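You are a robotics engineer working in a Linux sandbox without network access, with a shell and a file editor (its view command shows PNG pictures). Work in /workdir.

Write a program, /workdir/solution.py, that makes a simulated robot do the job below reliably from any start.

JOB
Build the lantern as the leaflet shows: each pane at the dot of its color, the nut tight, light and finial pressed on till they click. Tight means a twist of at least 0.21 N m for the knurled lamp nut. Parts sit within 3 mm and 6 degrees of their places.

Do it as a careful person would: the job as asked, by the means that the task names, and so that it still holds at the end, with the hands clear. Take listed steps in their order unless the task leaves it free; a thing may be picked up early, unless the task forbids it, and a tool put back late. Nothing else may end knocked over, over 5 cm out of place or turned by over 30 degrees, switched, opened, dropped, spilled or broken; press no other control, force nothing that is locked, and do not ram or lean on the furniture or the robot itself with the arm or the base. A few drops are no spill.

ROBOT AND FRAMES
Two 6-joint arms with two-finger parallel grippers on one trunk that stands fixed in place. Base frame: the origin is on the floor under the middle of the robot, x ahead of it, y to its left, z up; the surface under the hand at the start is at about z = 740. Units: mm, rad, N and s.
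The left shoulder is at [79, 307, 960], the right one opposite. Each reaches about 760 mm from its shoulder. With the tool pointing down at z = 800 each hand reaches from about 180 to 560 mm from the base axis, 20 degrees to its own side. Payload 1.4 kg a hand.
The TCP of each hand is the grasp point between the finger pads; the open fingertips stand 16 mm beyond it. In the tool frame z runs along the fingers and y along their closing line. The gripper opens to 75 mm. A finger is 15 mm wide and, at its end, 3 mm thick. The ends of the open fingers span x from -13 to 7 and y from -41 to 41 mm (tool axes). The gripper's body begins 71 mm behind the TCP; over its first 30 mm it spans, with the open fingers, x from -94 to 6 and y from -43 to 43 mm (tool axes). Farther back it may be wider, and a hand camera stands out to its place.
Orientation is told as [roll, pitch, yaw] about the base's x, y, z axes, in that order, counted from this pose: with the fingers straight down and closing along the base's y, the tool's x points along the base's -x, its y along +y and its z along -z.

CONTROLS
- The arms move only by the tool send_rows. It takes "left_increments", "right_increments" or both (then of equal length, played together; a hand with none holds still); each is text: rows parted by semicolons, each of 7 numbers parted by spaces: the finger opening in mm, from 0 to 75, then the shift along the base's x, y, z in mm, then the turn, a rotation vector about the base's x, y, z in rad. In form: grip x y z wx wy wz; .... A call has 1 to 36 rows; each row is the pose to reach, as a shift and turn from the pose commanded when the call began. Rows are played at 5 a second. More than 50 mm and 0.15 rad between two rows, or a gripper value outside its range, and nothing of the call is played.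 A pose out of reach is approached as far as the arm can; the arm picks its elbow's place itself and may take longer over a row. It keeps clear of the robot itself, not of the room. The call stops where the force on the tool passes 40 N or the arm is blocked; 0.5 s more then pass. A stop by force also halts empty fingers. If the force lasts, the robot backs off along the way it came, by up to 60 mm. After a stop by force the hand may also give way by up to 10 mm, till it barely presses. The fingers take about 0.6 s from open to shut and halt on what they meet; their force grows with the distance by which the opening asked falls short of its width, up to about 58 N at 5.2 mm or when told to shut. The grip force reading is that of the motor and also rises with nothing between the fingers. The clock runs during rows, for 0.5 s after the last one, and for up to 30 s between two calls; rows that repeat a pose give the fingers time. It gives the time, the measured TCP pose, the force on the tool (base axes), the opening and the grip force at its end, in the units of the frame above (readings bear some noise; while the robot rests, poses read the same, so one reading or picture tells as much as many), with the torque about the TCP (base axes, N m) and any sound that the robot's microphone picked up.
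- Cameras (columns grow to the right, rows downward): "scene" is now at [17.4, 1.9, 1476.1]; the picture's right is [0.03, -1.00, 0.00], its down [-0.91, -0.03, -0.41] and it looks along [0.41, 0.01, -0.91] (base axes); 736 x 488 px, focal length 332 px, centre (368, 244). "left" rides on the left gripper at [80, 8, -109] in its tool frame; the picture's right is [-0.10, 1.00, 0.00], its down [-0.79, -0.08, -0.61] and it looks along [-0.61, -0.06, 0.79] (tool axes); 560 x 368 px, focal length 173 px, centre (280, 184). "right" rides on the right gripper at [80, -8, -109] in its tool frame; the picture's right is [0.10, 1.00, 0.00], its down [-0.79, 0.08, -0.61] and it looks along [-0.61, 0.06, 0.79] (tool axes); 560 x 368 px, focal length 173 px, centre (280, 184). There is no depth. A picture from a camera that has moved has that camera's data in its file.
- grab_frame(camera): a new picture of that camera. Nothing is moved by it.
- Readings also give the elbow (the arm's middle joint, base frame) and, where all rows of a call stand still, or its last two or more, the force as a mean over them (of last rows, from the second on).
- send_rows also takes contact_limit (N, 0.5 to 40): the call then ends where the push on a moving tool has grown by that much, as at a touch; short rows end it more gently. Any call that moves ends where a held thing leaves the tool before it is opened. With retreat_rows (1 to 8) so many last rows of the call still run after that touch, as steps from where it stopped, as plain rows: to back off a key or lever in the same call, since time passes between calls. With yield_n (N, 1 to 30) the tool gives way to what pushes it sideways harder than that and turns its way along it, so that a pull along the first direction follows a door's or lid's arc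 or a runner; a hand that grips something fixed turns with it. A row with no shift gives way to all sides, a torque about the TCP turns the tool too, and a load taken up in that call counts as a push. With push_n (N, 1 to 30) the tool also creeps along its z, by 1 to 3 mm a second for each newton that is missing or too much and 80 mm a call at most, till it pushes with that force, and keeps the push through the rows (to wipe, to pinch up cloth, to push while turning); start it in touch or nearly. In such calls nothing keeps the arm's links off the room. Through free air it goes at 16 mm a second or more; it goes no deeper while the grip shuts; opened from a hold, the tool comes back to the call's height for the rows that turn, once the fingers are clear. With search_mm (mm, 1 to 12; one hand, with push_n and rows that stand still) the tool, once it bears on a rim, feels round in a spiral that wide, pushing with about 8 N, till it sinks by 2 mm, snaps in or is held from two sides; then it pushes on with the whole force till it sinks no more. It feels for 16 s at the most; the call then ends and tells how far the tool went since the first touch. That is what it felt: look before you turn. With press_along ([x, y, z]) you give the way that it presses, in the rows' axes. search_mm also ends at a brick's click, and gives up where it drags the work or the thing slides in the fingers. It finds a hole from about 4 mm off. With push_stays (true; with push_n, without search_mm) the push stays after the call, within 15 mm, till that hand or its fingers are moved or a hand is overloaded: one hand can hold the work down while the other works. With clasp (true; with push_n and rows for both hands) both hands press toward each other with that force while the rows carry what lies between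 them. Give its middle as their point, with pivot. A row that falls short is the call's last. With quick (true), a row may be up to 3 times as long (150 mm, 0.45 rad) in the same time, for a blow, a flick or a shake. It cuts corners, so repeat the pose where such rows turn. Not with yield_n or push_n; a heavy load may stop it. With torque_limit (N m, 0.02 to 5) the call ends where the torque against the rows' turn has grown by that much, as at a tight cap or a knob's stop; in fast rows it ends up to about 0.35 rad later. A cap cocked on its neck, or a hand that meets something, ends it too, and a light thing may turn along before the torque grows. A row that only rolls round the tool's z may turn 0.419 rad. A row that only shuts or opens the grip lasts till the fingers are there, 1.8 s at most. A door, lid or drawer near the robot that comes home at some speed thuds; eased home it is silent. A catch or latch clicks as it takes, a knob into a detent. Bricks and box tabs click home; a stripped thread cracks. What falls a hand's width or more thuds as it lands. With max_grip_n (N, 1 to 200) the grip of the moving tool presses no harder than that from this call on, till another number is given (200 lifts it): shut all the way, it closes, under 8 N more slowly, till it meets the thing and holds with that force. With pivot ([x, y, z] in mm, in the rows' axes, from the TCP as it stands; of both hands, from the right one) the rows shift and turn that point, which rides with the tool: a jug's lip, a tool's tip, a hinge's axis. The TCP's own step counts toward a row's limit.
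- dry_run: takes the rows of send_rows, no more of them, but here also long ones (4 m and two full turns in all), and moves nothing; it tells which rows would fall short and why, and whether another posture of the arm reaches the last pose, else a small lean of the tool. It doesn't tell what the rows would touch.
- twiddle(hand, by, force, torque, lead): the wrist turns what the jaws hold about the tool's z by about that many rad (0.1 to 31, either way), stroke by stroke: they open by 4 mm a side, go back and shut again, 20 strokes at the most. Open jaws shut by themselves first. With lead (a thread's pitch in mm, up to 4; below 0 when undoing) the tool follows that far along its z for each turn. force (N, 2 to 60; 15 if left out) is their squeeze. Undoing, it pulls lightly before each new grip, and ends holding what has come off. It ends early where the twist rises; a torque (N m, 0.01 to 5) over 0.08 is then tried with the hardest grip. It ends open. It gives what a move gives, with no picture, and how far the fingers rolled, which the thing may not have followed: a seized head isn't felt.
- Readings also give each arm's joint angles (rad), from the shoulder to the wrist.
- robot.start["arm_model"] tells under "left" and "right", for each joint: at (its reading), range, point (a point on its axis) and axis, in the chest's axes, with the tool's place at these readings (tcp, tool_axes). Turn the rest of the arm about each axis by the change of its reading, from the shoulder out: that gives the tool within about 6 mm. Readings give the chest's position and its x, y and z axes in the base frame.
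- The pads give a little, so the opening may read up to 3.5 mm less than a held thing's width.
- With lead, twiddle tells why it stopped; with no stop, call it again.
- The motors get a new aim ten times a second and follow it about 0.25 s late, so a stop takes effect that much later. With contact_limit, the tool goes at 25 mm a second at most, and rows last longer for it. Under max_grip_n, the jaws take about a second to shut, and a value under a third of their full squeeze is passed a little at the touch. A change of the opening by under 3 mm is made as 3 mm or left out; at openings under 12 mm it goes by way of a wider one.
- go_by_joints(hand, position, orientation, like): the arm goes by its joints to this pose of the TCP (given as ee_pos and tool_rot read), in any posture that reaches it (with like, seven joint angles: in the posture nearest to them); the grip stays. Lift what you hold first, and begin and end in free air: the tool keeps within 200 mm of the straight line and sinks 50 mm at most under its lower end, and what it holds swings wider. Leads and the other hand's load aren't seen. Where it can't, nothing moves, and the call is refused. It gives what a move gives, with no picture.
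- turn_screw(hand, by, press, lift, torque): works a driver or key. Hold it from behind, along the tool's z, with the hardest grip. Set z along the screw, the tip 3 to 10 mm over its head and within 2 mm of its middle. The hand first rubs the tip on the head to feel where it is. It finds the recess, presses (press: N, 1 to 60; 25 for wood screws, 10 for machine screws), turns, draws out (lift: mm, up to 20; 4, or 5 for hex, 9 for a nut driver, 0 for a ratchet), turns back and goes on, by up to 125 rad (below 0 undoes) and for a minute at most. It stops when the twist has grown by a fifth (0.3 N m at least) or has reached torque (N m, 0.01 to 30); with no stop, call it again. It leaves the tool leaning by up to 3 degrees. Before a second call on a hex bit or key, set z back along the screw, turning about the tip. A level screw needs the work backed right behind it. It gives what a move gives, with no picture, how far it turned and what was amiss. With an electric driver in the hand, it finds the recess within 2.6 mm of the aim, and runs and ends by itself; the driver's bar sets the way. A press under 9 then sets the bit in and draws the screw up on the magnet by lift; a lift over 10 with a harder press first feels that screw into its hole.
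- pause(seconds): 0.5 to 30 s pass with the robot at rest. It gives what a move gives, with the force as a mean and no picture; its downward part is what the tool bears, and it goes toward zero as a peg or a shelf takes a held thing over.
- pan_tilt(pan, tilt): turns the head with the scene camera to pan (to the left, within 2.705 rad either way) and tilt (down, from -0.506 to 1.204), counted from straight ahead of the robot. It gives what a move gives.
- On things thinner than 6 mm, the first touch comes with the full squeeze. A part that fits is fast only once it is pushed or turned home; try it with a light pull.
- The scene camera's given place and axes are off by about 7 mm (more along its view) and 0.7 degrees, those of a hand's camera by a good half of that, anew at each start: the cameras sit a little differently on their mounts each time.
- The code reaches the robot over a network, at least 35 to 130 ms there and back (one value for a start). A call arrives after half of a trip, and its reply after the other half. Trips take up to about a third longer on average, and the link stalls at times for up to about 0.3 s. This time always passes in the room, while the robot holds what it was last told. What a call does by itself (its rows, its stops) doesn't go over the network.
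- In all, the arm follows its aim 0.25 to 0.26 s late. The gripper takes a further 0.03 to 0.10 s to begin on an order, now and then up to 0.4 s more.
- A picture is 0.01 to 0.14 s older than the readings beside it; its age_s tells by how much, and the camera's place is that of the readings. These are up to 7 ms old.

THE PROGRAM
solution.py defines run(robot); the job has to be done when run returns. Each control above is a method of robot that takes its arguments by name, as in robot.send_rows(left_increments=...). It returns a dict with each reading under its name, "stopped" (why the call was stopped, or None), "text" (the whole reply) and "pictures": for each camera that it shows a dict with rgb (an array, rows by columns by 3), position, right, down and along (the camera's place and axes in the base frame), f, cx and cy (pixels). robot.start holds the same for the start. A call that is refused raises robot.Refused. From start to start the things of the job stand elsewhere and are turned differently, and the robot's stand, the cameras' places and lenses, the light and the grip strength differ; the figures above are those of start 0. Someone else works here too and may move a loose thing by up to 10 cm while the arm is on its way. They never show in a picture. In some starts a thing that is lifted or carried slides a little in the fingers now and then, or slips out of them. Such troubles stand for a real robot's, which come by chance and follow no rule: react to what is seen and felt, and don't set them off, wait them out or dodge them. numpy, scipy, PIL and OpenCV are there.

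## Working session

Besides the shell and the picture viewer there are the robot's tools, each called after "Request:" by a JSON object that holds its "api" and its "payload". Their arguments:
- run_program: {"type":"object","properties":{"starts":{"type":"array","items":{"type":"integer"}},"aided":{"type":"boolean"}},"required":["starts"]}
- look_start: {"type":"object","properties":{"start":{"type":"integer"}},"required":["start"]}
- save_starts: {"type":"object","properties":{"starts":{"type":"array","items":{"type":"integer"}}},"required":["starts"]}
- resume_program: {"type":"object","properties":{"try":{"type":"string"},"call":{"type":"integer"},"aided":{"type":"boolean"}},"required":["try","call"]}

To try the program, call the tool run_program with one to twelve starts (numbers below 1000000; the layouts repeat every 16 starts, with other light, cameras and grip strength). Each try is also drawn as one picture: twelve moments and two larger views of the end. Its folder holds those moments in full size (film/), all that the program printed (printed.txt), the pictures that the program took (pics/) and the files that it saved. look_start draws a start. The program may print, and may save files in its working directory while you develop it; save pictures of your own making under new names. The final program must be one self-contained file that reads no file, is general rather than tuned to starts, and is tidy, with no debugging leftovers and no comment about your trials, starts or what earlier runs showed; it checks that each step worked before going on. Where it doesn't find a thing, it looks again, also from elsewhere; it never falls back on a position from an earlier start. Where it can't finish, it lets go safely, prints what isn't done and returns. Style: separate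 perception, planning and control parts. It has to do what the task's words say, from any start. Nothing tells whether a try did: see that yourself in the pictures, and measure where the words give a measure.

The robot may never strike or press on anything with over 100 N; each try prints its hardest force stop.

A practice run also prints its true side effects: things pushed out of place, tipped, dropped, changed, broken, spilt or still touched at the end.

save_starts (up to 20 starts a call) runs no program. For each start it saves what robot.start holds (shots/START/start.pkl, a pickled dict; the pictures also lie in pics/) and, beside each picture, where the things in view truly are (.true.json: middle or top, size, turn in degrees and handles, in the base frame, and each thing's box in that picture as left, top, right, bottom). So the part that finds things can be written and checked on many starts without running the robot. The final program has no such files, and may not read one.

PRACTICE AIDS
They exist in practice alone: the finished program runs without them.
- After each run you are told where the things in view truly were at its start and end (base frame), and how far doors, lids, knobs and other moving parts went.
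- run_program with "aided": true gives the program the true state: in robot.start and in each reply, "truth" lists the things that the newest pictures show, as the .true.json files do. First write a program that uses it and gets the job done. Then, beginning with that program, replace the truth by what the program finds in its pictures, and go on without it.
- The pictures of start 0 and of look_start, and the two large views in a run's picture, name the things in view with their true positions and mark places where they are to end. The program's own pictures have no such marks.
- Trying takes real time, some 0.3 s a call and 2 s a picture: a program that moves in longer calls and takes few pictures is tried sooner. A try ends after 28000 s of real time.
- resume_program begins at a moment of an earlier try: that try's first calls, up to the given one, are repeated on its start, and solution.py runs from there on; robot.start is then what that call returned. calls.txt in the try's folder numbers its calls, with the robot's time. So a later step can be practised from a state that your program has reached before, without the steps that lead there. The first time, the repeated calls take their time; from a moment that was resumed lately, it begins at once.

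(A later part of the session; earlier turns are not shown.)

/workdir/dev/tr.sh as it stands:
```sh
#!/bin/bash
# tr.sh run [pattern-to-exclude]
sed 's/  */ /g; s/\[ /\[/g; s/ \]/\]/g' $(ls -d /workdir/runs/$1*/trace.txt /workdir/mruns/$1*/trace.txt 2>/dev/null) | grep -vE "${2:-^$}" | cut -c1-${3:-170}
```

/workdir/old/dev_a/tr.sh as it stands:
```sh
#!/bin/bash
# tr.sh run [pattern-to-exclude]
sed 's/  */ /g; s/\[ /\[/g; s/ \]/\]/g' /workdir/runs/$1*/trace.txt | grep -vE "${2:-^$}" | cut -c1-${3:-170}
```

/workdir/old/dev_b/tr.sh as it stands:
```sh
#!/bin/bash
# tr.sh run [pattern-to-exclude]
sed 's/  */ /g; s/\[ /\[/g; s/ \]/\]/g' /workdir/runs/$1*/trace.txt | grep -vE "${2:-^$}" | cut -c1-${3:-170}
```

```bash
cd /workdir; cat dev/p6_plan.py dev/x1.py
```

```text
# =============================================================================
# Planning, part 1: what is where, and free paths.
# =============================================================================

SPOTS = table_grid(20, (160, -560), (690, 500))


class World:
    """Everything the arms have to keep clear of."""

    FAR = 40.0
    BETWEEN_ARMS = 32.0
    NOBODY = np.zeros((0, 3)), np.zeros(0)

    def __init__(self, arms):
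        self.arms = arms
        self.things = [Thing("stand", np.eye(4))]
        self.places = []
        self.bare = np.zeros(len(SPOTS), bool)

    def standing(self, ignore=()):
        """The things that are not in a hand."""
        held = [arm.load for arm in self.arms]
        return [thing for thing in self.things if thing not in held and thing not in ignore]

    def of_kind(self, kind):
        return [thing for thing in self.things if thing.kind == kind]

    def group(self, thing):
        """The fixture that the thing is or stands in, and all that stands in it."""
        fixture = thing.carrier or thing
        return [fixture] + [other for other in self.standing() if other.carrier is fixture]

    def is_free(self, place):
        return not any(thing.place is place for thing in self.things)

    def is_filled(self, place):
        return any(thing.place is place and thing.seated and thing.dot == place.dot for thing in self.things)

    def other(self, arm):
        return next(candidate for candidate in self.arms if candidate is not arm)

    def clearance(self, points, ignore=()):
        return np.min([thing.shape.clearance(apply(inverse(thing.pose), points)) for thing in self.standing(ignore)], axis=0)

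    def room(self, arm, angles, gap, load=None, ignore=(), others=None):
        """The least clearance of the arm at each set of joint angles.

        others are balls (centres, radii) that take the place of the other arm as it stands.
        """
        centres, radii = arm_balls(arm, angles, gap, load)
        gaps = np.minimum(centres[..., 2] - TABLE - radii, self.FAR)
        low, high = (centres - radii[:, None]).min(axis=(0, 1)), (centres + radii[:, None]).max(axis=(0, 1))
        for thing in self.standing(ignore):
            corners = apply(thing.pose, thing.shape.corners)
            if np.any(corners.min(axis=0) > high + self.FAR) or np.any(corners.max(axis=0) < low - self.FAR):
                continue
            local = apply(inverse(thing.pose), centres)
            beyond = np.maximum(thing.shape.bounds[0] - local, local - thing.shape.bounds[1])
            boxed = np.linalg.norm(np.maximum(beyond, 0), axis=-1)
            near = boxed - radii < gaps
            if near.any():
                distance = np.maximum(thing.shape.clearance(local[near]), np.where(boxed > 0, boxed, -1e6)[near])
                gaps[near] = np.minimum(gaps[near], distance - np.broadcast_to(radii, near.shape)[near])
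        room = gaps.min(axis=1)
        if others is None:
            other = self.other(arm)
            others = arm_balls(other, other.angles, other.gap, other.carried)
        points = others[0].reshape(-1, 3)
        sizes = np.broadcast_to(others[1] + self.BETWEEN_ARMS, others[0].shape[:-1]).ravel()
        near = np.all((points + sizes[:, None] > low - self.FAR) & (points - sizes[:, None] < high + self.FAR), axis=1)
        if near.any():
            room = np.minimum(room, [(cdist(pose, points[near]) - sizes[near] - radii[:, None]).min() for pose in centres])
        return room


def move_all(group, motion):
    for thing in group:
        thing.pose = motion @ thing.pose


def arm_balls(arm, angles, gap, load=None):
    """Centres (poses x balls x 3) and radii of balls that fill the arm; load is (shape, pose in the tool)."""
    tool, joints = arm.model.chain(np.atleast_2d(angles))
    balls = Hand.balls(round(gap))
    if load:
        balls = np.vstack([balls, np.c_[apply(load[1], load[0].balls[:, :3]), load[0].balls[:, 3]]])
    hand = balls[:, :3] @ tool[:, :3, :3].transpose(0, 2, 1) + tool[:, None, :3, 3]
    links = [joints[:, 2] + share * (joints[:, 3] - joints[:, 2]) for share in (0.0, 0.25, 0.5, 0.75, 1.0)]
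    return np.concatenate([hand, np.stack(links + [joints[:, 4]], axis=1)], axis=1), np.r_[balls[:, 3], [50] * 5, 45]


def column(pose, rise, spacing=15.0):
    """The pose and copies of it straight above, up to rise."""
    return np.array([shifted(pose, UP * z) for z in np.linspace(0, rise, math.ceil(rise / spacing) + 1)])


def plan_route(world, arm, goal, gap, others=None, wanted=18.0):
    """Finely sampled legs of joint angles from where the arm is to the tool pose goal, or None.

    Away from its ends the route also keeps above small things that may have been moved unseen.
    """
    rng = np.random.default_rng(0)
    root = arm.model.linkage.root
    near = [via for end in (arm.pose, goal)
            for via in (*column(end, 210, 35)[1:], *(end @ frame(-UP * back) for back in (40, 90)))]
    far = [tool_pose(root + heading(turn) * rng.uniform(180, 480) + UP * rng.uniform(0, 170),
                     turn + rng.uniform(-1, 1), rng.uniform(0, 1.1)) for turn in arm.side * rng.uniform(-1.3, 1.1, 60)]
    nodes, margin = arm.model.joints(np.array([arm.pose, goal] + near + far))
    if margin[1] < 0:
        return None
    nodes[0], margin[:2] = arm.angles, 1.0
    tolls = np.where(np.arange(len(nodes)) < 2 + len(near), 45.0, 130.0)[margin > 0.08]
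    nodes = nodes[margin > 0.08]

    def free(angles):
        centres, radii = arm_balls(arm, angles, gap, arm.carried)
        return np.c_[world.room(arm, angles, gap, arm.carried, others=others), (centres[..., 2] - radii).min(axis=1) - TABLE]

    room = free(nodes)
    if room[1, 0] < 2:
        return None
    keep = (room[:, 0] > np.minimum(wanted, room[:2, 0].min() - 1)) | (np.arange(len(nodes)) < 2)
    nodes, room, tolls = nodes[keep], room[keep], tolls[keep]
    marks = np.c_[arm.model.tool(nodes)[:, :3, 3], 200 * nodes]
    cost, legs = cdist(marks, marks) + tolls + tolls[:, None], {}
    for _ in range(400):
        distance, previous = dijkstra(cost, indices=1, return_predecessors=True)
        if not np.isfinite(distance[0]):
            break
        stops = [0]
        while stops[-1] != 1:
            stops.append(previous[stops[-1]])
        for a, b in zip(stops, stops[1:]):
            if (a, b) not in legs:
                leg = np.linspace(nodes[a], nodes[b], math.ceil(length(marks[a] - marks[b]) / 22) + 5)
                off = cdist(arm.model.tool(leg)[:, :2, 3], marks[:2, :2])
                needed = (room[:2] - 2 + np.maximum(off - 3, 0)[..., None] * (0.2, 0.5)).min(axis=1)
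                if np.any(free(leg) < np.minimum(needed, (wanted, 70))):
                    cost[a, b] = cost[b, a] = np.inf
                    break
                legs[a, b] = leg
        else:
            return [legs[pair] for pair in zip(stops, stops[1:])]
    return None


def plan_routes(world, goals, gaps):
    """Routes for one or both arms, in an order in which they could go one after the other; or None."""
    for order in itertools.permutations(goals):
        routes, others = {}, None
        for arm in order:
            routes[arm] = plan_route(world, arm, goals[arm], gaps[arm], others)
            if routes[arm] is None:
                break
            others = arm_balls(arm, routes[arm][-1][-1], gaps[arm], arm.carried)
        else:
            return routes
    return None


def distances_between(first, second):
    """The clearance between two arms, for each pose of the one and each of the other; both are given as balls."""
    sizes = first[1][:, None] + second[1] + World.BETWEEN_ARMS
    return np.array([[(cdist(a, b) - sizes).min() for b in second[0]] for a in first[0]])


def least_delay(first, second):
    """By how many rows the second of two arms has to wait; each is given as the balls along its track."""
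    gaps = distances_between(first, second)
    needed = min(15.0, gaps[-1].min(), gaps[:, 0].min())
    rows = np.arange(sum(gaps.shape))[:, None]
    for delay in range(len(gaps)):
        if gaps[np.clip(rows + (-2, -1, 0, 1), 0, len(gaps) - 1), np.clip(rows - delay, 0, gaps.shape[1] - 1)].min() >= needed:
            return delay
    return len(gaps)


# =============================================================================
# Planning, part 2: grips, moves and viewpoints.
# =============================================================================

Grip = collections.namedtuple("Grip", "pose width cost")
Move = collections.namedtuple("Move", "cost arm thing grip tool place spin aim")
Strokes = collections.namedtuple("Strokes", "arm grip low high door")
NO_MOVE = Move(np.inf, *[None] * 7)
HOVER = 45.0


def opening(grip):
    return min(grip.width + 22, Hand.OPEN)


def grip_at(kind, yaw, tilt, shift=(0, 0, 0)):
    """The pose of the tool in the part's axes."""
    handling = HANDLING[kind]
    return tool_pose(UP * handling.height + shift, yaw, tilt) @ frame((0, 0, handling.beyond - Hand.LEVELS[0]))


@functools.lru_cache
def grips_of(kind):
    handling = HANDLING[kind]
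    return [Grip(grip_at(kind, way.yaw * DEG, tilt * DEG, way.shift), way.width or handling.width,
                 way.cost + abs(tilt - handling.tilt) / 40)
            for way in WAYS.get(kind, [Way()]) for tilt in range(-120, 125, 5)]


def posture_cost(angles, margin):
    """Postures near a limit, with a twisted wrist, or far out or across are the less accurate ones."""
    cost = 4 * np.maximum(0, 0.35 - margin) + 0.15 * (angles[..., 4:] ** 2).sum(axis=-1)
    cost += np.maximum(0, angles[..., 1] - 0.6) + np.maximum(0, np.abs(angles[..., 0]) - 0.9)
    return np.where(margin > 0.08, cost, np.inf)


class Reach:
    """The ways for one arm to have a part at one pose, and to go straight up from there, in each of some grips."""

    def __init__(self, world, arm, thing, pose, rise, grips=None):
        self.world, self.arm, self.thing, self.rise = world, arm, thing, rise
        self.grips = grips or grips_of(thing.kind)
        turns = HANDLING[thing.kind].turns
        spins = np.array([upright((0, 0, 0), k * 2 * math.pi / turns) for k in range(turns)])
        self.tools = pose @ spins @ np.array([grip.pose for grip in self.grips])[:, None]
        angles, margin = arm.model.joints(np.stack([self.tools, frame(UP * rise) @ self.tools]))
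        self.costs = posture_cost(angles[0], margin.min(axis=0)) + 20 * np.abs(self.tools[..., 2, 1])
        self.bounds = self.costs.min(axis=1)
        self.known = {}

    def best(self, index):
        """Cost and tool pose of the best way that is free in this grip."""
        if index not in self.known:
            self.known[index] = np.inf, None
            for turn in np.argsort(self.costs[index]):
                cost, tool = self.costs[index, turn], self.tools[index, turn]
                if cost >= min(self.known[index][0], 12):
                    break
                path = self.arm.model.joints(column(shifted(tool, UP * 4), self.rise - 4))[0]
                room = np.min([self.world.room(self.arm, path, gap, ignore=[self.thing], others=World.NOBODY)
                               for gap in (self.grips[index].width, opening(self.grips[index]))], axis=0)
                cost += 0.1 * max(0, 14 - room[1:].min()) + 0.3 * max(0, 4 - room[0])
                if room[0] > 2.5 and room[1:].min() > 3.5 and cost < self.known[index][0]:
                    self.known[index] = cost, tool
        return self.known[index]


def lift_for(thing):
    return max(HOVER, thing.place.entry + 20 if thing.place else 0)


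def picks_of(world, thing, pose=None, rise=None):
    return [Reach(world, arm, thing, thing.pose if pose is None else pose, rise or lift_for(thing)) for arm in world.arms]


def cheapest_move(world, picks, place, limit=np.inf):
    """The best way, if it costs less than limit, to take a part as in one of the picks and bring it to the place."""
    puts = {arm: Reach(world, arm, picks[0].thing, place.pose, place.entry + 25) for arm in world.arms}
    costs = np.array([grip.cost for grip in picks[0].grips])
    bounds = np.array([costs + pick.bounds + puts[pick.arm].bounds for pick in picks])
    best = NO_MOVE._replace(cost=limit)
    for which, index in zip(*np.unravel_index(np.argsort(bounds, axis=None), bounds.shape)):
        if bounds[which, index] >= best.cost:
            break
        pick = picks[which]
        grip, (cost, tool) = pick.grips[index], puts[pick.arm].best(index)
        cost += grip.cost
        if cost + pick.bounds[index] < best.cost and cost + pick.best(index)[0] < best.cost:
            best = Move(cost + pick.best(index)[0], pick.arm, pick.thing, grip, pick.best(index)[1],
                        place, inverse(place.pose) @ tool @ inverse(grip.pose), place)
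    return best if best.arm else NO_MOVE


def table_places(world, thing, near, count=4):
    """Places on bare table for the part, in the ways it can rest there."""
    size = thing.shape.radius
    about = cdist(SPOTS, SPOTS) < size + 35
    free = (about & world.bare).sum(axis=1) >= 0.85 * about.sum(axis=1).max()
    free &= world.clearance(SPOTS + UP * 5, [thing]) > size + 45
    costs, places = np.where(free, np.linalg.norm((SPOTS - near)[:, :2], axis=1), np.inf), []
    rest, period = LOOKS[thing.kind][1][0]
    while len(places) < count * max(1, period // 45) and np.isfinite(costs.min()):
        spot = SPOTS[costs.argmin()]
        costs[np.linalg.norm(SPOTS - spot, axis=1) < 90] = np.inf
        for yaw in np.arange(max(1, period // 45)) * 45 * DEG:
            pose = upright((0, 0, 0), yaw) @ rest
            places.append(Place(thing.kind, shifted(pose, spot - apply(pose, thing.shape.middle) * (1, 1, 0))))
    return places


def plan_move(world, things, places, spare):
    """The next move toward filling the places, the hardest one first.

    Where no arm can both take a part and set it in, it first goes to one of the spare places or onto the table.
    """
    picks = {thing: picks_of(world, thing) for thing in things}
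    options = []
    for place in places:
        fitting = [pick for thing in things if thing.dot == place.dot for pick in picks[thing]]
        options.append((cheapest_move(world, fitting, place), place, fitting))
    best, place, fitting = max(options, key=lambda option: option[0].cost)
    for thing in dict.fromkeys(pick.thing for pick in fitting):
        for on_table in (False, True):
            if best.cost > (6.0 if on_table else 3.0):
                stages = table_places(world, thing, (thing.middle + place.pose[:3, 3]) / 2) if on_table else spare
                for stage in (stage for stage in stages if stage is not place):
                    first = cheapest_move(world, picks[thing], stage, best.cost - 1.5)
                    if first.arm:
                        onward = picks_of(world, thing, stage.pose, max(HOVER, stage.entry + 20))
                        cost = first.cost + 1.5 + cheapest_move(world, onward, place, best.cost - first.cost - 1.5).cost
                        best = first._replace(cost=cost, aim=place) if cost < best.cost else best
    return best


def plan_strokes(world, nut):
    """How the nut can be turned farthest in one go, or None."""
    headings, best = np.arange(-180, 181, 5) * DEG, (0.0, None)
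    for arm, tilt in itertools.product(world.arms, range(15, 50, 5)):
        grip = grip_at("nut", 0.0, tilt * DEG, UP)
        tools = np.array([upright(nut.pose[:3, 3], a) @ grip for a in headings])
        angles, margin = arm.model.joints(tools)
        free, above = margin > 0.1, arm.model.joints(frame(UP * HOVER) @ tools)[1]
        if free.any():
            free[free] = world.room(arm, angles[free], 48, ignore=[nut], others=World.NOBODY) > 1.5
        ends = np.flatnonzero(np.diff(np.r_[0, free, 0])).reshape(-1, 2)
        for low, high in zip(headings[ends[:, 0]], headings[ends[:, 1] - 1]):
            spare = max(0.0, high - low - 205 * DEG) / 2
            merit = high - low - 2 * spare - abs(tilt - 20) * DEG
            doors = np.where((headings >= low) & (headings <= high), above, -1)
            if merit > best[0] and doors.max() > 0.08:
                best = merit, Strokes(arm, grip, low + spare, high - spare, headings[doors.argmax()])
    return best[1]


def viewpoints(world, arm, points, ray_cost, distances, downs, others=None):
    """Tool poses from which the hand's camera has the points in view, best first.

    ray_cost rates a direction of the line of sight; downs are the depressions (degrees) to try.
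    """
    target, mount = points.mean(axis=0), arm.model.mount()
    line = target - (arm.pose @ mount)[:3, 3]
    rays, tools, costs, ray_of = [unit(line)], [arm.pose], [max(length(line), min(distances)) / 100 - 0.5], [0]
    for turn, down in itertools.product(np.arange(-140, 141, 20) * DEG, np.array(downs) * DEG):
        rays.append(heading(turn) * math.cos(down) - UP * math.sin(down))
        for aside, above in itertools.product((-0.7, -0.35, 0.0, 0.35, 0.7), (0.15, 0.45)):
            tool = tool_pose((0, 0, 0), turn + aside, 53 * DEG - down + above)
            for distance in distances:
                tools.append(shifted(tool, target - rays[-1] * distance - tool[:3, :3] @ mount[:3, 3]))
                costs.append(distance / 100 + 0.3 * abs(aside))
                ray_of.append(len(rays) - 1)
    angles, margin = arm.model.joints(np.array(tools))
    usable = np.flatnonzero((margin > 0.08) & (np.array(costs) < max(distances) / 100 + 0.25))
    rated = {ray: ray_cost(rays[ray]) for ray in {ray_of[k] for k in usable}}
    costs = np.array(costs) + 4 * np.maximum(0, 0.25 - margin) + 0.2 * np.abs(angles - arm.angles).max(axis=1)
    for k in sorted(usable, key=lambda k: costs[k] + rated[ray_of[k]]):
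        if np.isfinite(rated[ray_of[k]]) and in_view(arm, tools[k], points) \
                and world.room(arm, angles[k], arm.gap, arm.carried, others=others)[0] > 20:
            yield tools[k]


def in_view(arm, tool, points):
    """Whether the points are in the hand camera's picture, and clear of its own fingers."""
    local = apply(inverse(tool @ arm.model.mount()), points)
    return np.all(np.abs(local[:, :2]) < local[:, 2:] * (1.3, 0.85)) and not np.any(
        Hand.shape(arm.side, round(arm.gap)).hides(apply(inverse(tool), points), arm.model.mount()[:3, 3], 3.0))


def watch_spots(world, arm, tool, place):
    """Where the other hand's camera best sees what the worker's own cannot: how far off the held part's tip is."""
    entering = shifted(tool, UP * (place.entry + 4))
    held = Thing(arm.load.kind, entering @ arm.in_tool)
    things = world.standing() + [Thing("hand", entering, Hand.shape(arm.side, round(arm.gap)))]
    tip = apply(held.pose, place.tip)
    depth = unit(tip - (entering @ arm.model.mount())[:3, 3])

    def ray_cost(ray):
        points, tangents = visible_edges([held], things, tip - ray * 170)
        weights = 1 / (1 + (np.linalg.norm(points - tip, axis=1) / 30) ** 2)
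        gain = weights @ (unit(np.cross(ray, tangents)) @ depth) ** 2
        return -1.2 * math.log(gain) + abs(ray[2] + 0.45) if gain > 1.5 else np.inf

    swept = arm_balls(arm, arm.model.joints(column(tool, max(place.entry + 25, HOVER), 40))[0], arm.gap + 20, arm.carried)
    points = tip + np.array(list(itertools.product((-12, 12), (-12, 12), (-35, 15))))
    return viewpoints(world, world.other(arm), points, ray_cost, (150, 190, 240, 300), (15, 28, 40, 55), swept)


def look_spots(world, arm, point):
    """Where the hand's camera has a close and free view down on a point."""
    def ray_cost(ray):
        return np.inf if hidden_by(world.standing(), point[None], point - ray * 250)[0] else abs(ray[2] + 0.85)

    points = point + np.array(list(itertools.product((-30, 30), (-30, 30), (0,))))
    return viewpoints(world, arm, points, ray_cost, (200, 260, 330), (40, 55, 70), World.NOBODY)


def calibration_spots(arm, base):
    """Poses in quite different postures, from which the hand's camera sees the base."""
    centre = base.pose[:3, 3]
    radial = azimuth(centre - arm.model.linkage.root)
    for back, up, aside, tilt in ((60, 236, 0, 25), (40, 226, -50, 25), (40, 226, 50, 25), (0, 226, 0, 45), (130, 216, 0, 5),
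                                  (100, 166, -40, 30), (90, 136, -60, 15), (90, 136, 0, 45), (90, 136, 60, 15),
                                  (100, 166, 40, 30)):
        tools = np.array([tool_pose(centre - heading(radial + aside * DEG / 2) * (back + more) + UP * up,
                                    radial + aside * DEG, tilt * DEG) for more in range(0, 140, 20)])
        yield tools[arm.model.joints(tools)[1] > 0.08]


def rest_pose(arm):
    return tool_pose((230, 400 * arm.side, 1030), 20 * DEG * arm.side, 25 * DEG)
"""dev harness: logging, dumps, checkpoints"""
import io,traceback
_R=[None]
def note(*a):
    if _R[0]: _R[0].note(*[np.round(x,2) if isinstance(x,(np.ndarray,float)) else x for x in a])
def begin(robot,n=0):
    _R[0]=rec.Recorder(robot,n); return _R[0]
def brief(arm,r=None):
    r=r or arm.link.readings; h=arm.name
    return 'F %s T %s gap %.1f/%.0f %s'%(np.round(r.get(h+'_mean force',r[h+'_wrist_force']),1),np.round(r[h+'_ft_torque'],2),arm.gap,r[h+'_grip_force'],extra(r))
def extra(r):
    return ' | '.join(l for l in r['text'].split('\n') if not l.startswith(('left_','right_','clock','chest','head','left joints','right joints')))
class _P(pickle.Pickler):
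    def persistent_id(s,o):
        if isinstance(o,Link): return ('link',)
        if isinstance(o,Shape):
            for k,v in SHAPES.items():
                if v is o: return ('shape',k)
        if isinstance(o,View): return ('view',)
class _U(pickle.Unpickler):
    link=None
    def persistent_load(s,p): return s.link if p[0]=='link' else SHAPES[p[1]] if p[0]=='shape' else None
    def find_class(s,m,n): return globals()[n] if m in('lib','__main__','solution') else super().find_class(m,n)
def _dumps(o): b=io.BytesIO(); _P(b).dump(o); return b.getvalue()
def _loads(b,link=None): u=_U(io.BytesIO(b)); u.link=link; return u.load()
def dump(tag,W,arm,views,**kw):
    if _R[0] and _R[0].robot.__class__.__name__!='Mock':
        d=dict(tag=tag,n=_R[0].n,things=W.standing(),kind=arm.load and arm.load.kind,in_tool=arm.in_tool,side=arm.side,gaps=(arm.gap,W.other(arm).gap),
               mounts=(arm.model.mount(),W.other(arm).model.mount()),poses=[v.pose for v in views],tools=[v.tool for v in views],**kw)
        with open('dumps.pkl','ab') as f: pickle.dump(_dumps(d),f)
def checkpoint(job,why=''):
    if _R[0]:
        rd={k:v for k,v in job.link.readings.items() if k!='pictures'}
        with open('cks.pkl','ab') as f: pickle.dump((_R[0].n,_dumps(job),rd,why),f)
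        if _R[0].robot.__class__.__name__!='Mock': note('checkpoint')
def loads(path):
    f=open(path,'rb')
    while True:
        try: yield pickle.load(f)
        except EOFError: return
def rundir(run): return sorted(glob.glob(f'/workdir/runs/{run}*')+glob.glob(f'/workdir/mruns/{run}*'))[0]
def restore(robot,run,n=None):
    C=list(loads(rundir(run)+'/cks.pkl')); c=[c for c in C if c[0]==n or c[3]==n][0]
    if robot is None: robot=type('R',(),dict(start=c[2]))
    job=_loads(c[1],Link(robot)); job.scout.views=[]; return job
```

```bash
cd /workdir; ls runs | tail -14; ls runs/028_start0* | head -30; dev/tr.sh 028_start1_ "settle|  go|cal |search|checkpoint" 200 2>/dev/null | head -5; ls -d runs/028_start1*
```

```text
026_start0
027_start0
028_start0
028_start1
028_start10
028_start11
028_start12
028_start13
028_start14
028_start2
028_start4
028_start5
028_start8
028_start9
calls.txt
cks.pkl
dumps.pkl
film
film.png
log.pkl
pics
printed.txt
solution.py
trace.txt
runs/028_start1
runs/028_start10
runs/028_start11
runs/028_start12
runs/028_start13
runs/028_start14
```

```bash
cd /workdir; cat > dev/tr.sh <<'E'
#!/bin/bash
# tr.sh run [pattern-to-exclude] [width]
f=$(ls -d /workdir/runs/$1/trace.txt /workdir/mruns/$1/trace.txt 2>/dev/null)
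[ -z "$f" ] && f=$(ls -d /workdir/runs/$1*/trace.txt /workdir/mruns/$1*/trace.txt 2>/dev/null)
sed 's/  */ /g; s/\[ /\[/g; s/ \]/\]/g' $f | grep -vE "${2:-^$}" | cut -c1-${3:-170}
E
dev/tr.sh 028_start1 "settle|  go| go |cal |search|checkpoint" 190 | head -120
```

```text
[0] mount left 0.87 [-1.2 0.52 4.75]
[0] mount right 0.91 [-0.99 -0.49 7.48]
[47] hues [-66.6 93.6 -4.88 -145.25 44.65 -39.48] [-51.07 -76.51 -155.99 124.76 56.72 -0.12] [1 3 5 2 4 0] 0.42
[47] MOVE light right 1.12 tilt 55.0 from [337.56 -185.49 740.] to [419.63 -33.72 764.] clock 76.8
[49] aim light 0.5 [138] [0.7 -0.13 0.96 -0. -0. -0.]
[51] aim light 0.6 [127] [1.51 -0.83 1.04 -0. 0. -0.]
[53] shut [0.19 3.08 -0.31] F [-1.3 0. 4.5] T [0.03 0.16 -0.02] gap 47.8/53 
[57] fit [0.58 0.57 0.65 0.6] [95 55 86 104] sd [0.33 0.18 0.52]
[57] measure 0.59 0.6 slid [-0.28 -0.99 -0.01] dG [0.79 -0.05 -3.16 0. 0.01 -0.] drift [-0.21 0.34 0.36]
[61] fit [0.6 0.61 0.73 0.63] [120 55 73 89] sd [0.32 0.18 0.48]
[61] measure 0.61 0.63 slid [0.14 -0.41 0.] dG [-0.06 0.02 -0.26 -0.01 0. 0.01] drift [-0.46 0.31 0.2]
[61] align [-0.19 0.03 0.69] [0.54 0.35 0.09]
[65] sank [0.97 1.58 22.57] F [-0.7 -0.1 4.3] T [-0.08 0.1 0.01] gap 47.8/53 
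[65] press 27.57 F [-0.7 -0.1 4.3] T [-0.08 0.1 0.01] gap 47.8/53 
[66] press 26.13 F [-2.9 0. 2.6] T [0.07 -0.04 -0.07] gap 47.8/53 
[67] press 23.71 F [-6.6 -3.6 6.6] T [-0.13 0.12 -0.03] gap 47.8/53 
[68] press 23.93 F [-3. -0.3 2.3] T [0.05 0.07 0.03] gap 47.8/53 
[69] press 21.55 F [-11.5 -6.9 14.1] T [-0.03 0.2 0.07] gap 47.8/53 
[70] press 23.93 F [3.3 3. -3.8] T [-0.01 -0.07 0.] gap 47.6/53 
[71] press 16.79 F [-5.5 -2.9 6.3] T [-0.01 0.05 0.01] gap 47.6/52 
[72] press 16.79 F [-2. -0.7 2.5] T [0. 0.02 0.04] gap 47.6/52 
[73] press 14.22 F [-9. -4.2 12.4] T [-0.03 0.18 0.] gap 47.6/53 
[74] press 15.61 F [2.2 3.3 -4.5] T [0.1 -0.11 0.04] gap 47.6/53 
[75] press 9.92 F [-10.4 -4.9 13.5] T [0. -0.01 -0.06] gap 47.6/52 
[76] press 11.37 F [4.9 3.7 -8.3] T [0.29 -0.33 0.06] gap 47.6/52 
[77] heard: snap
[77] press 7.56 F [-9.4 -5.5 12.8] T [-0.05 -0.02 0.] gap 47.6/52 heard: snap
[80] seat light True 2 0.6 [-0.42 -0.35 0.6 0.01 -0.01 -0.]
[80] MOVE tube right 0.03 tilt 60.0 from [479.36 -439.27 740.] to [419.49 -35.12 780.] clock 133.0
[82] aim tube 0.63 [132] [0.29 -4.97 -0.62 -0. 0. -0.]
[84] aim tube 0.68 [80] [-0.14 0.25 0.72 -0. 0. 0.]
[86] shut [-0.79 -1.56 -0.04] F [-0.3 0.5 2.8] T [0.07 -0.01 0.03] gap 36.9/15 
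[90] fit [0.38 0.57 0.74 0.6] [66 65 48 107] sd [0.35 0.24 0.58]
[90] measure 0.48 0.6 slid [0.44 -1.28 0.01] dG [1.98 -0.32 -2.1 0. 0. -0.] drift [-0.17 0.43 1.34]
[94] fit [0.44 0.58 0.71 0.64] [65 66 32 90] sd [0.27 0.23 0.48]
[94] measure 0.52 0.64 slid [0.06 -0.15 -0.] dG [-0.28 -0.1 -0.21 0. 0. -0.] drift [-0.11 0.45 0.64]
[94] align [0.13 0.48 -0.01] [0.11 0.12 0.14]
[98] sank [4.28 2.52 6.96] F [-2.5 -0.9 4.9] T [-0.06 0.2 0.04] gap 36.9/14 
[100] fit [0.62 0.76 0.74 0.56] [58 23 226 70] sd [0.14 0.2 0.27]
[100] measure 0.69 0.56 slid [1.06 1.54 -0.01] dG [-1.14 0.6 -0.6 -0. 0.02 0.] drift [-0.48 -0.54 -0.63]
[100] blocked [2.49 0.29 6.97] 6.0
[101] stopped: stopped in row 3 (right hand): it sank and bears again, or is held from two sides; the commanded pose is now the measured one
[101] felt [11.64 8.84 -2.7] F [-2.4 -1.6 7.4] T [0.05 -0.07 -0.01] gap 36.4/12 the right tool went since the first touch: [-4.8, -1.3, -9.1] | stopped in row 3 (right hand): it sank and bea
[101] sank [11.64 8.84 -2.7] F [-2.4 -1.6 7.4] T [0.05 -0.07 -0.01] gap 36.4/12 the right tool went since the first touch: [-4.8, -1.3, -9.1] | stopped in row 3 (right hand): it sank and bea
[104] seat tube False 2 0.59 [0.38 -0.15 0.78 0.01 -0.01 -0.]
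[104] MOVE bead right 0.54 tilt 20.0 from [281.68 -54.6 740.] to [421.05 -35.01 903.] clock 191.5
[106] aim bead 0.66 [111] [1.43 2.83 -0.93 -0. 0. -0.]
[108] aim bead 0.53 [115] [0.95 1.18 -0.04 -0. -0. -0.]
[110] shut [-0.71 -0.48 0.67] F [-0.7 0.2 2.9] T [-0.05 0.09 -0.02] gap 22.1/53 
[114] fit [0.65 0.36 0.76 0.67] [80 60 413 94] sd [0.26 0.14 0.39]
[114] measure 0.53 0.67 slid [1.12 -0.34 0.] dG [-0.02 0.1 -0.8 0. 0. -0.] drift [-0.06 0.31 -0.84]
[119] fit [0.67 0.39 0.79 0.69] [82 58 388 95] sd [0.25 0.14 0.39]
[119] measure 0.56 0.69 slid [-0.17 0.41 0.] dG [0.79 -0.05 -1.25 -0. 0. 0.] drift [-0.14 0.44 -0.27]
[119] align [-1.12 -1.02 1.46] [-0.23 0.29 0.1]
[124] fit [0.66 0.28 0.78 0.71] [82 59 382 91] sd [0.25 0.14 0.39]
[124] measure 0.51 0.71 slid [0.15 -0. 0.] dG [0.09 -0.07 -0.02 0. 0.01 -0.] drift [-0.3 0.65 -0.47]
[124] align [-0.74 0.15 -0.3] [-0.26 0.47 -0.01]
[128] fit [0.66 0.3 0.78 0.7] [82 57 381 91] sd [0.25 0.14 0.38]
[128] measure 0.52 0.7 slid [-0.15 0.4 -0.] dG [-0.07 0.01 0.19 0. 0. -0.] drift [-0.21 0.42 -0.31]
[128] align [0.11 -0.89 -0.08] [-0.24 0.15 0.02]
[135] fit [0.66 0.31 0.8 0.72] [82 54 380 83] sd [0.25 0.14 0.4]
[135] measure 0.53 0.72 slid [-0.15 0.03 0.] dG [0.01 -0.02 -0.01 0. 0. -0.] drift [0.04 0.55 -0.33]
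[135] align [0.23 0.55 -0.25] [-0.16 0.04 0.]
[136] sank [0.66 0.42 20.79] F [5.5 4.4 1.8] T [-0.02 0.09 -0.03] gap 21.9/53 
[138] fit [0.67 0.52 0.77 0.72] [83 51 373 68] sd [0.23 0.16 0.37]
[138] measure 0.62 0.72 slid [0.28 -0.07 0.] dG [0.54 -0.02 -0.94 -0. -0. 0.] drift [0.06 0.56 0.13]
[138] blocked [-0.29 0.05 21.93] 28.5
[144] fit [0.67 0.52 0.79 0.7] [82 57 380 84] sd [0.23 0.15 0.38]
[144] measure 0.62 0.7 slid [-0.06 -0.02 -0.] dG [-0.09 -0.01 0.05 -0. -0. 0.] drift [-0.21 0.81 0.02]
[144] align [-0.38 0.37 0.12] [0.1 -0.1 0.01]
[150] fit [0.67 0.44 0.8 0.68] [82 61 381 86] sd [0.24 0.15 0.38]
[150] measure 0.58 0.68 slid [0.05 0.13 0.] dG [-0. 0.03 0.01 -0. 0. 0.] drift [-0.34 0.87 -0.13]
[150] align [0.11 0.33 0.13] [0.12 0.15 -0.04]
[151] sank [0.01 0.29 20.35] F [6.3 5.1 2.] T [-0.03 0.11 -0.05] gap 21.9/54 
[153] fit [0.65 0.52 0.79 0.72] [82 57 374 68] sd [0.23 0.16 0.37]
[153] measure 0.61 0.72 slid [0.18 -0.06 0.] dG [-0.01 -0. -0.04 0. -0. -0.] drift [-0.11 0.77 0.01]
[153] blocked [0.09 0.23 20.53] 28.5
[159] fit [0.67 0.53 0.78 0.7] [82 57 382 82] sd [0.23 0.15 0.37]
[159] measure 0.62 0.7 slid [-0.28 0.31 -0.] dG [-0.1 0.02 0.16 -0. -0. 0.] drift [-0.27 0.91 -0.18]
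[159] align [0.38 0.09 -0.74] [0.09 0.07 0.22]
[160] sank [0.5 0.26 20.28] F [5.5 4.5 2.] T [-0.01 0.1 -0.04] gap 21.9/52 
[162] fit [0.64 0.56 0.78 0.74] [82 57 373 68] sd [0.23 0.16 0.37]
[162] measure 0.62 0.74 slid [0.2 -0.01 0.] dG [-0.02 -0. -0.05 -0. -0. 0.] drift [-0.15 0.76 -0.02]
[162] blocked [0.42 0.08 20.5] 28.5
[171] fit [0.66 0.55 0.78 0.73] [82 57 382 77] sd [0.24 0.15 0.38]
[171] measure 0.63 0.73 slid [0.09 -0.1 -0.] dG [-0.06 0.03 0.09 -0. -0. 0.] drift [-0.31 0.94 -0.01]
[171] align [-0.23 0.88 -0.44] [0.1 0.13 -0.16]
[174] fit [0.66 0.44 0.78 0.66] [82 63 384 89] sd [0.24 0.15 0.39]
[174] measure 0.58 0.66 slid [-0.09 0.25 -0.] dG [0. 0.02 0.04 -0. 0. 0.] drift [-0.39 0.94 -0.52]
[174] align [-0.03 -0.29 -0.33] [0.04 0.27 -0.14]
[175] sank [0.53 -0.16 20.17] F [6.6 5.5 2.2] T [-0.04 0.08 -0.05] gap 21.9/53 
[177] fit [0.64 0.53 0.78 0.75] [82 58 376 66] sd [0.23 0.15 0.37]
[177] measure 0.61 0.75 slid [0.16 -0.31 0.] dG [0.05 -0.03 -0.02 0. 0. -0.] drift [-0.12 0.92 -0.19]
[177] blocked [0.61 0.03 20.5] 28.5
[182] fit [0.67 0.47 0.78 0.69] [82 64 382 86] sd [0.24 0.15 0.38]
[182] measure 0.59 0.69 slid [-0.26 0.42 0.] dG [-0.01 0.02 -0.01 -0. -0. 0.] drift [-0.33 0.94 -0.27]
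[182] align [-0.2 -0.65 0.25] [-0.08 -0.03 -0.]
[185] fit [0.66 0.5 0.78 0.68] [82 63 381 82] sd [0.24 0.15 0.38]
[185] measure 0.6 0.68 slid [-0.05 -0.16 0.] dG [-0.01 0.03 0.08 -0. 0. 0.] drift [-0.35 1.08 -0.3]
[185] align [0.23 0.46 -0.32] [0.15 0.09 -0.16]
[186] sank [0.66 0.02 21.1] F [6.1 4.9 1.8] T [-0.05 0.1 -0.06] gap 21.9/54 
[188] fit [0.65 0.54 0.76 0.75] [82 58 374 66] sd [0.23 0.15 0.37]
[188] measure 0.62 0.75 slid [0.32 -0.19 0.] dG [0.01 0.01 -0.07 -0. -0. 0.] drift [-0.24 0.93 -0.12]
[188] blocked [0.45 0.02 21.35] 28.5
[195] MOVE bead right 0.54 tilt 20.0 from [273.26 -45.94 740.] to [422.4 -34.33 903.] clock 323.9
[197] aim bead 0.65 [114] [0.55 -0.88 -0.93 -0. 0. -0.]
[199] aim bead 0.56 [116] [0.94 1.41 -0.52 -0. 0. -0.]
[201] shut [-0.74 -0.75 -0.07] F [-1. 0.2 5.] T [-0.02 0.06 -0.09] gap 22.3/53 
[205] fit [0.67 0.42 0.75 0.66] [80 55 412 85] sd [0.25 0.15 0.38]
[205] measure 0.58 0.66 slid [0.08 0.13 -0.] dG [0.56 -0.01 -2.27 -0. 0.01 0.] drift [-0.28 0.97 -0.41]
[210] fit [0.67 0.48 0.8 0.69] [82 59 382 81] sd [0.25 0.15 0.39]
[210] measure 0.6 0.69 slid [-0.3 0.1 0.] dG [0.12 0. -0.09 0. 0. -0.] drift [-0.13 0.95 -0.5]
[210] align [0.36 0.19 -0.25] [-0.09 -0.06 -0.07]
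[211] sank [0.53 0.08 20.91] F [6.5 5.2 2.2] T [-0.03 0.13 -0.03] gap 22.3/53 
[213] fit [0.67 0.52 0.78 0.72] [82 53 375 65] sd [0.23 0.15 0.36]
[213] measure 0.62 0.72 slid [0.24 -0.08 0.] dG [0.13 -0.02 -0.15 -0. 0. 0.] drift [-0.12 0.9 -0.4]
[213] blocked [0.16 -0.01 21.11] 28.5
[219] fit [0.67 0.42 0.79 0.73] [81 57 382 74] sd [0.24 0.15 0.37]
[219] measure 0.58 0.73 slid [-0.11 0.09 -0.] dG [-0.06 -0.02 0.2 0. 0.01 -0.] drift [-0.15 0.97 -0.67]
[219] align [0.3 0.37 -1.49] [-0.31 0.3 0.02]
```

```bash
cd /workdir; for s in 4 8 12; do echo == $s; dev/tr.sh 028_start$s "settle| go |cal |search|checkpoint| fit |mount" 170 | awk '/MOVE tube/{exit} {print}' | head -42; done
```

```text
== 4
[43] hues [-66.26 87.72 -6.41 -142.67 43.47 -36.81] [-51.21 -77.55 -154.61 124.83 56.63 -0.95] [1 3 5 2 4 0] 0.47
[43] MOVE light left 0.92 tilt 55.0 from [374.57 -65.58 740.] to [416.32 114.38 764.] clock 67.4
[45] aim light 0.52 [137] [0.68 -3.23 0.41 -0. 0. 0.]
[47] aim light 0.33 [137] [0.93 -1.87 -0.48 0. 0. -0.]
[49] shut [-0.34 -0.25 0.43] F [-1.6 2.9 3.7] T [0.03 0. -0.01] gap 47.4/50 
[53] measure 0.4 0.66 slid [-0.05 -1.07 -0.] dG [0.91 0.02 -4.03 -0. 0.01 0.] drift [0.01 0.44 0.57]
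[57] measure 0.48 0.69 slid [0.01 -0.43 -0.] dG [0.08 0.01 0.26 0. -0. -0.] drift [0.13 0.1 0.47]
[57] align [0.15 0.7 -0.95] [-0.05 -0.14 0.02]
[61] sank [3.86 -0.78 30.55] F [-3.4 2.2 3.7] T [-0.1 -0.36 0.08] gap 47.4/51 
[63] measure 0.48 0.47 slid [2.02 -0.78 0.] dG [-0.14 0.03 -0.09 -0. 0.01 0.] drift [-0.59 0.15 -0.9]
[63] blocked [0.78 -0.34 29.35] 139.0
[72] measure 0.54 0.66 slid [-0.58 0.11 0.] dG [0.18 -0.08 0.31 0. -0.01 -0.01] drift [0.1 0.23 0.22]
[72] align [1.45 0.43 0.52] [-0.46 0.05 0.1]
[77] measure 0.49 0.69 slid [0.02 0.23 -0.] dG [-0.01 -0.09 -0.04 -0. 0. 0.] drift [-0.12 -0.13 0.08]
[77] align [-0.62 -0.43 -1.44] [0.32 0.16 0.04]
[80] sank [3.41 -2.12 35.32] F [-2.7 1.8 5.2] T [-0.1 -0.44 0.14] gap 47.4/51 
[82] measure 0.49 0.48 slid [1.96 -1.34 -0.] dG [-0.5 0.21 0.44 0. 0. 0.] drift [-0.57 0.41 -1.61]
[82] blocked [1.51 -0.72 33.8] 139.0
[88] measure 0.48 0.68 slid [-0.45 0.62 0.] dG [0.55 -0.25 -0.55 0.01 -0.01 -0.01] drift [-0.19 -0.21 -0.07]
[88] align [0.76 -0.7 1.16] [-0.66 0.21 -0.15]
[92] measure 0.48 0.69 slid [-0.14 0.09 0.] dG [-0.17 -0.05 -0.19 -0. -0.01 0.] drift [-0.13 0.01 0.11]
[92] align [-0.27 0.01 -0.44] [-0.18 -0.26 -0.1]
[95] sank [3.08 -1.64 35.4] F [-2.9 2.1 6.2] T [0.04 -0.25 0.05] gap 47.4/50 
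[97] measure 0.51 0.54 slid [1.84 -1.15 0.] dG [-0.4 0.24 0.62 -0. 0.01 0.01] drift [-0.54 0.25 -1.38]
[97] blocked [1.44 -0.68 33.91] 139.0
[102] measure 0.47 0.69 slid [-0.75 -0.05 0.] dG [0.42 0.02 -0.35 0. -0. -0.] drift [0.13 0.36 0.25]
[102] align [1.13 0.31 0.72] [0.05 0.14 0.09]
[105] measure 0.52 0.66 slid [-0.15 0.12 -0.] dG [0.08 -0.13 -0.05 0. -0. -0.] drift [0.04 0.24 0.27]
[105] align [0.36 -0.17 0.12] [-0.03 -0.02 0.16]
[106] sank [1.69 -1.53 125.27] F [-3.1 2.2 5.2] T [0.35 0.4 0.08] gap 47.4/51 
[108] measure 0.57 0.68 slid [0.74 -0.31 0.] dG [0.03 0.13 -0.02 0. 0. -0.] drift [0.03 0.35 1.5]
[108] blocked [1. -1.05 126.52] 139.0
[113] measure 0.45 0.68 slid [-0.45 -0.17 0.] dG [0.16 -0.03 -0.13 -0. 0. 0.] drift [0.07 0.18 0.2]
[113] align [0.8 0.41 -2.41] [0. 0.14 -0.12]
[121] measure 0.49 0.68 slid [0.24 0.47 0.] dG [-0.06 0.14 0.21 -0. 0. 0.] drift [-0.32 -0.26 -0.]
[121] align [-0.31 -0.29 -0.97] [0.48 0.23 -0.01]
[124] sank [3.48 -1.41 34.27] F [-3.4 1.8 6.6] T [0.01 -0.22 0.07] gap 47.4/50 
[126] measure 0.5 0.5 slid [1.93 -1.15 0.] dG [-0.72 0.25 0.81 -0. 0. 0.] drift [-0.71 0.1 -0.84]
[126] blocked [2.16 -0.59 33.61] 139.0
[134] MOVE light right 1.39 tilt 55.0 from [255.16 183.38 740.] to [422.53 109.58 764.] clock 233.5
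[136] aim light 0.44 [136] [-0.48 3.62 1.43 0. 0. -0.]
[138] aim light 0.28 [136] [0.18 1.52 -0.22 -0. 0. -0.]
== 8
[43] hues [-41.51 39.77 -145.89 -5.08 98.12 -68.37] [-76.75 -155.4 124.63 56.56 0.5 -51.65] [5 3 1 4 2 0] 0.41
[43] MOVE light left 1.29 tilt 55.0 from [340.52 -109.89 740.] to [405.35 61.32 764.] clock 68.9
[45] aim light 0.57 [137] [-1.24 -3.24 0.73 0. 0. 0.]
[47] aim light 0.56 [137] [-0.04 -0.91 0.91 0. 0. -0.]
[49] shut [-0.03 -1.24 -0.04] F [-1.4 3.2 3.1] T [0.02 0.01 -0.04] gap 48.6/51 
[53] measure 0.56 0.69 slid [-0.34 -0.29 0.] dG [0.65 -0.13 -2.26 0.01 -0.01 -0.01] drift [0.46 0.11 0.22]
[59] measure 0.54 0.76 slid [-0.23 -0.28 0.] dG [0.24 -0.07 -0.22 0. -0. -0.] drift [0.79 0.22 0.15]
[59] align [0. 0.35 0.71] [-0.18 0.19 0.04]
[63] sank [3.22 -1.89 28.54] F [-3. 3.5 5.8] T [-0.27 -0.16 -0.02] gap 48.6/51 
[65] measure 0.55 0.68 slid [2.24 -2.11 -0.] dG [-1.44 -0.16 0.75 -0.01 -0.01 0.01] drift [0.26 0.8 -0.7]
[65] blocked [0.94 -0.78 28.46] 139.0
[70] measure 0.55 0.72 slid [-0.45 0.53 -0.] dG [0.38 0.23 -0.11 -0. 0.01 0.01] drift [0.24 -0.28 0.26]
[70] align [1.55 -1.37 1.53] [0.91 0.05 -0.42]
[74] measure 0.52 0.69 slid [-0.05 -0.25 -0.] dG [0.49 0.13 0.75 0.01 -0.01 -0.01] drift [0.41 0.39 0.22]
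[74] align [1.03 1.28 -0.96] [-0.71 0.12 0.43]
[78] measure 0.52 0.73 slid [-0.08 0.1 0.] dG [-0.09 0.07 -0.59 -0. 0.01 0.] drift [0.58 0.18 0.16]
[78] align [-0.14 0.52 1.18] [0.38 0.16 -0.12]
[81] sank [3.6 -1.53 34.82] F [-2.3 2.3 6.3] T [0.02 -0.13 0.15] gap 48.6/51 
[83] measure 0.51 0.66 slid [1.94 -1.58 -0.] dG [-0.14 -0.29 0.2 0. -0.01 -0.01] drift [0.08 0.59 -0.53]
[83] blocked [0.77 -0.02 34.12] 139.0
[90] measure 0.56 0.72 slid [-0.73 0.44 0.] dG [0.02 0.21 -0.34 -0.01 0.01 0.01] drift [0.39 -0.03 -0.04]
[90] align [1.08 -1.6 0.9] [0.88 -0.08 -0.2]
[96] measure 0.51 0.73 slid [-0.17 -0.11 0.] dG [0.28 -0.07 0.25 0. -0. -0.01] drift [0.47 0.22 0.32]
[96] align [-0.05 0.73 0.6] [-0.44 0.07 0.03]
[99] sank [3. -1.53 33.79] F [-2.2 1.8 5.9] T [-0.03 -0.12 0.02] gap 48.6/51 
[101] measure 0.51 0.68 slid [1.73 -1.21 0.] dG [-0.34 -0.23 0.05 0. -0.02 -0.01] drift [-0.01 0.45 -0.55]
[101] blocked [0.55 -0.59 33.19] 139.0
[108] measure 0.48 0.71 slid [-0.68 0.39 -0.] dG [-0.64 -0.08 -0.25 -0. -0.02 0.] drift [0.32 -0.14 0.12]
[108] align [0.78 -1.43 1.13] [-0.44 -1.05 -0.12]
[112] measure 0.5 0.7 slid [-0.21 -0.03 -0.] dG [0.18 -0.13 -0.03 -0. -0. 0.] drift [0.44 0.1 0.12]
[112] align [0.52 -0.22 -0.07] [0. -0.29 0.14]
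[114] sank [0.76 -0.43 79.23] F [-0.4 0.9 3.7] T [0.07 0.08 -0.02] gap 48.6/51 
[116] measure 0.59 0.65 slid [0.52 -0.5 -0.] dG [-0.43 -0.13 0.47 0. -0.02 -0.] drift [0.16 0.27 -0.38]
[116] blocked [0.05 -0.46 78.78] 139.0
[125] measure 0.49 0.73 slid [-0.29 0.53 0.] dG [0.32 -0.29 -0.3 0. 0.01 -0.] drift [0.56 0.06 0.15]
[125] align [0.98 -1.12 0.53] [0.16 0.21 0.04]
[133] measure 0.5 0.72 slid [-0.02 0.16 -0.] dG [0.13 0. 0.19 0. 0. -0.] drift [0.52 0.27 0.03]
[133] align [-0.99 0.76 0.47] [0.07 0.23 -0.07]
[136] measure 0.49 0.73 slid [0.14 0.84 0.] dG [0.1 0.06 -0.41 -0. -0. 0.] drift [0.26 -0.27 -0.25]
[136] align [-0.18 -1.36 -1.22] [-0.01 0.03 -0.19]
[141] measure 0.53 0.7 slid [0.09 -0.32 -0.] dG [-0.08 -0.13 0.46 0. 0. -0.] drift [0.29 0.19 0.23]
[141] align [-0.11 0.64 -0.55] [0.19 0.44 0.16]
== 12
[43] hues [-41.97 47.48 -151.67 -3.24 105.28 -70.06] [-53.46 -77.42 -156.97 126.11 56.62 1.97] [0 4 2 5 3 1] 0.41
[43] MOVE light left 1.43 tilt 55.0 from [279.32 -209.48 740.] to [415.18 -85.1 764.] clock 73.8
[45] aim light 0.6 [137] [-2.14 -4.03 -0.35 -0. 0. 0.]
[47] aim light 0.5 [138] [0.53 1.6 0.49 -0. 0. 0.]
[49] shut [0.76 0.18 0.01] F [-2.1 4.6 2.7] T [0.03 -0.05 0.] gap 47.3/58 
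[53] measure 0.54 0.72 slid [-0.61 0.3 0.01] dG [-1. 0.01 -3.35 0. -0.01 -0.] drift [1.22 0.5 0.26]
[58] measure 0.55 0.74 slid [-0.09 -0.28 -0.] dG [-0.24 -0.01 0.45 0. 0. -0.] drift [1.46 0.87 0.28]
[58] align [0.86 -0.44 -0.24] [-0.31 0.15 0.12]
[61] measure 0.56 0.74 slid [0.15 -0.12 -0.] dG [-0.05 0.07 0.6 0. -0.02 0.] drift [1.3 0.76 0.53]
[61] align [-0.16 -0.26 -0.46] [-0.97 -0.25 0.02]
[63] sank [0.98 -1.51 127.13] F [-3.6 5.5 6.2] T [0.03 -0.09 0.] gap 47.3/58 
[65] measure 0.51 0.76 slid [0.16 -1. -0.] dG [-0.09 -0.15 0.01 0. -0.01 -0.] drift [1.08 0.74 0.45]
[65] blocked [0.31 -0.68 127.11] 139.0
[70] measure 0.55 0.73 slid [0.04 -0.09 -0.] dG [-0.46 -0.01 0.39 0. -0.01 -0.] drift [1. 0.48 0.67]
[70] align [-0.26 -0.37 0.59] [-0.38 -0.04 -0.25]
[73] sank [1.49 -0.89 38.74] F [-2.6 4.3 6.4] T [-0.15 -0.41 0.11] gap 47.3/58 
[75] measure 0.52 0.7 slid [0.52 -0.46 -0.] dG [0.22 0.08 -0.18 -0.01 -0. 0.01] drift [1.15 0.68 0.08]
[75] blocked [0.66 0.13 38.06] 139.0
[80] measure 0.57 0.68 slid [-0.68 0.67 0.] dG [-0.18 -0.12 -0.63 0. -0.01 -0.] drift [1.15 0.14 0.26]
[80] align [0.06 -0.62 1.34] [-0.72 -0.14 -0.08]
[82] sank [0.52 -0.54 78.16] F [0.1 1.5 3.8] T [0.09 0.02 -0.02] gap 47.3/57 
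[84] measure 0.6 0.71 slid [0.29 -0.61 -0.] dG [-0.44 0.08 0.79 -0. -0.01 0.01] drift [0.79 0.54 0.24]
[84] blocked [0.26 -0.28 78.02] 139.0
[89] measure 0.57 0.71 slid [-0.01 -0.05 0.] dG [0.23 -0.03 0.21 -0. 0.01 0.] drift [1.12 0.66 0.73]
[89] align [0.43 -0.54 -0.62] [0.47 0.21 0.06]
[90] sank [0.28 -0.06 117.08] F [-0.5 1.6 3.8] T [0.06 -0.01 0.] gap 47.3/58 
[92] measure 0.55 0.74 slid [0.09 -0.35 0.] dG [-0.26 0.02 -0.44 0. -0.01 -0.] drift [1.1 0.23 0.99]
[92] blocked [0.04 -0. 117.83] 139.0
[98] measure 0.49 0.71 slid [-2.25 2.68 0.] dG [0.45 -0.4 0.85 0.01 0.01 -0.01] drift [1.48 -0.08 0.45]
[98] align [2.27 -3.14 -1.02] [0.04 1. -0.23]
[102] measure 0.54 0.71 slid [-1.68 1.4 -0.] dG [0.09 0.15 -0.19 -0. 0.01 0.] drift [1.42 0.51 0.18]
[102] align [1.97 -1. -0.82] [0.67 0.37 0.12]
[110] measure 0.53 0.72 slid [-0.16 0.8 0.] dG [-0.02 0.03 0.03 0. -0. -0.] drift [1.14 0.45 0.95]
[110] align [-0.82 -1.45 0.94] [-0.04 -0.24 -0.01]
[114] measure 0.53 0.73 slid [-0.18 0.35 -0.] dG [0.28 0.11 -0.4 -0. 0. 0.] drift [1.24 0.53 0.68]
[114] align [-0.35 -0.26 -1.06] [0.08 -0.11 0.09]
[117] sank [1.81 -1.35 39.86] F [-2.2 3.7 6.7] T [-0.18 -0.37 0.09] gap 47.3/58 
[119] measure 0.53 0.7 slid [0.69 -0.99 0.] dG [-0.04 -0.28 0.12 -0.01 -0. 0.01] drift [1.06 0.65 -0.27]
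[119] blocked [0.42 -0.37 38.85] 139.0
[128] MOVE light right 0.88 tilt 55.0 from [340.25 59.23 740.] to [411.47 -82.86 764.] clock 226.9
[130] aim light 0.58 [136] [3.58 3.09 0.96 0. -0. 0.]
[132] aim light 0.49 [137] [0.85 0.08 0.1 -0. -0. 0.]
```

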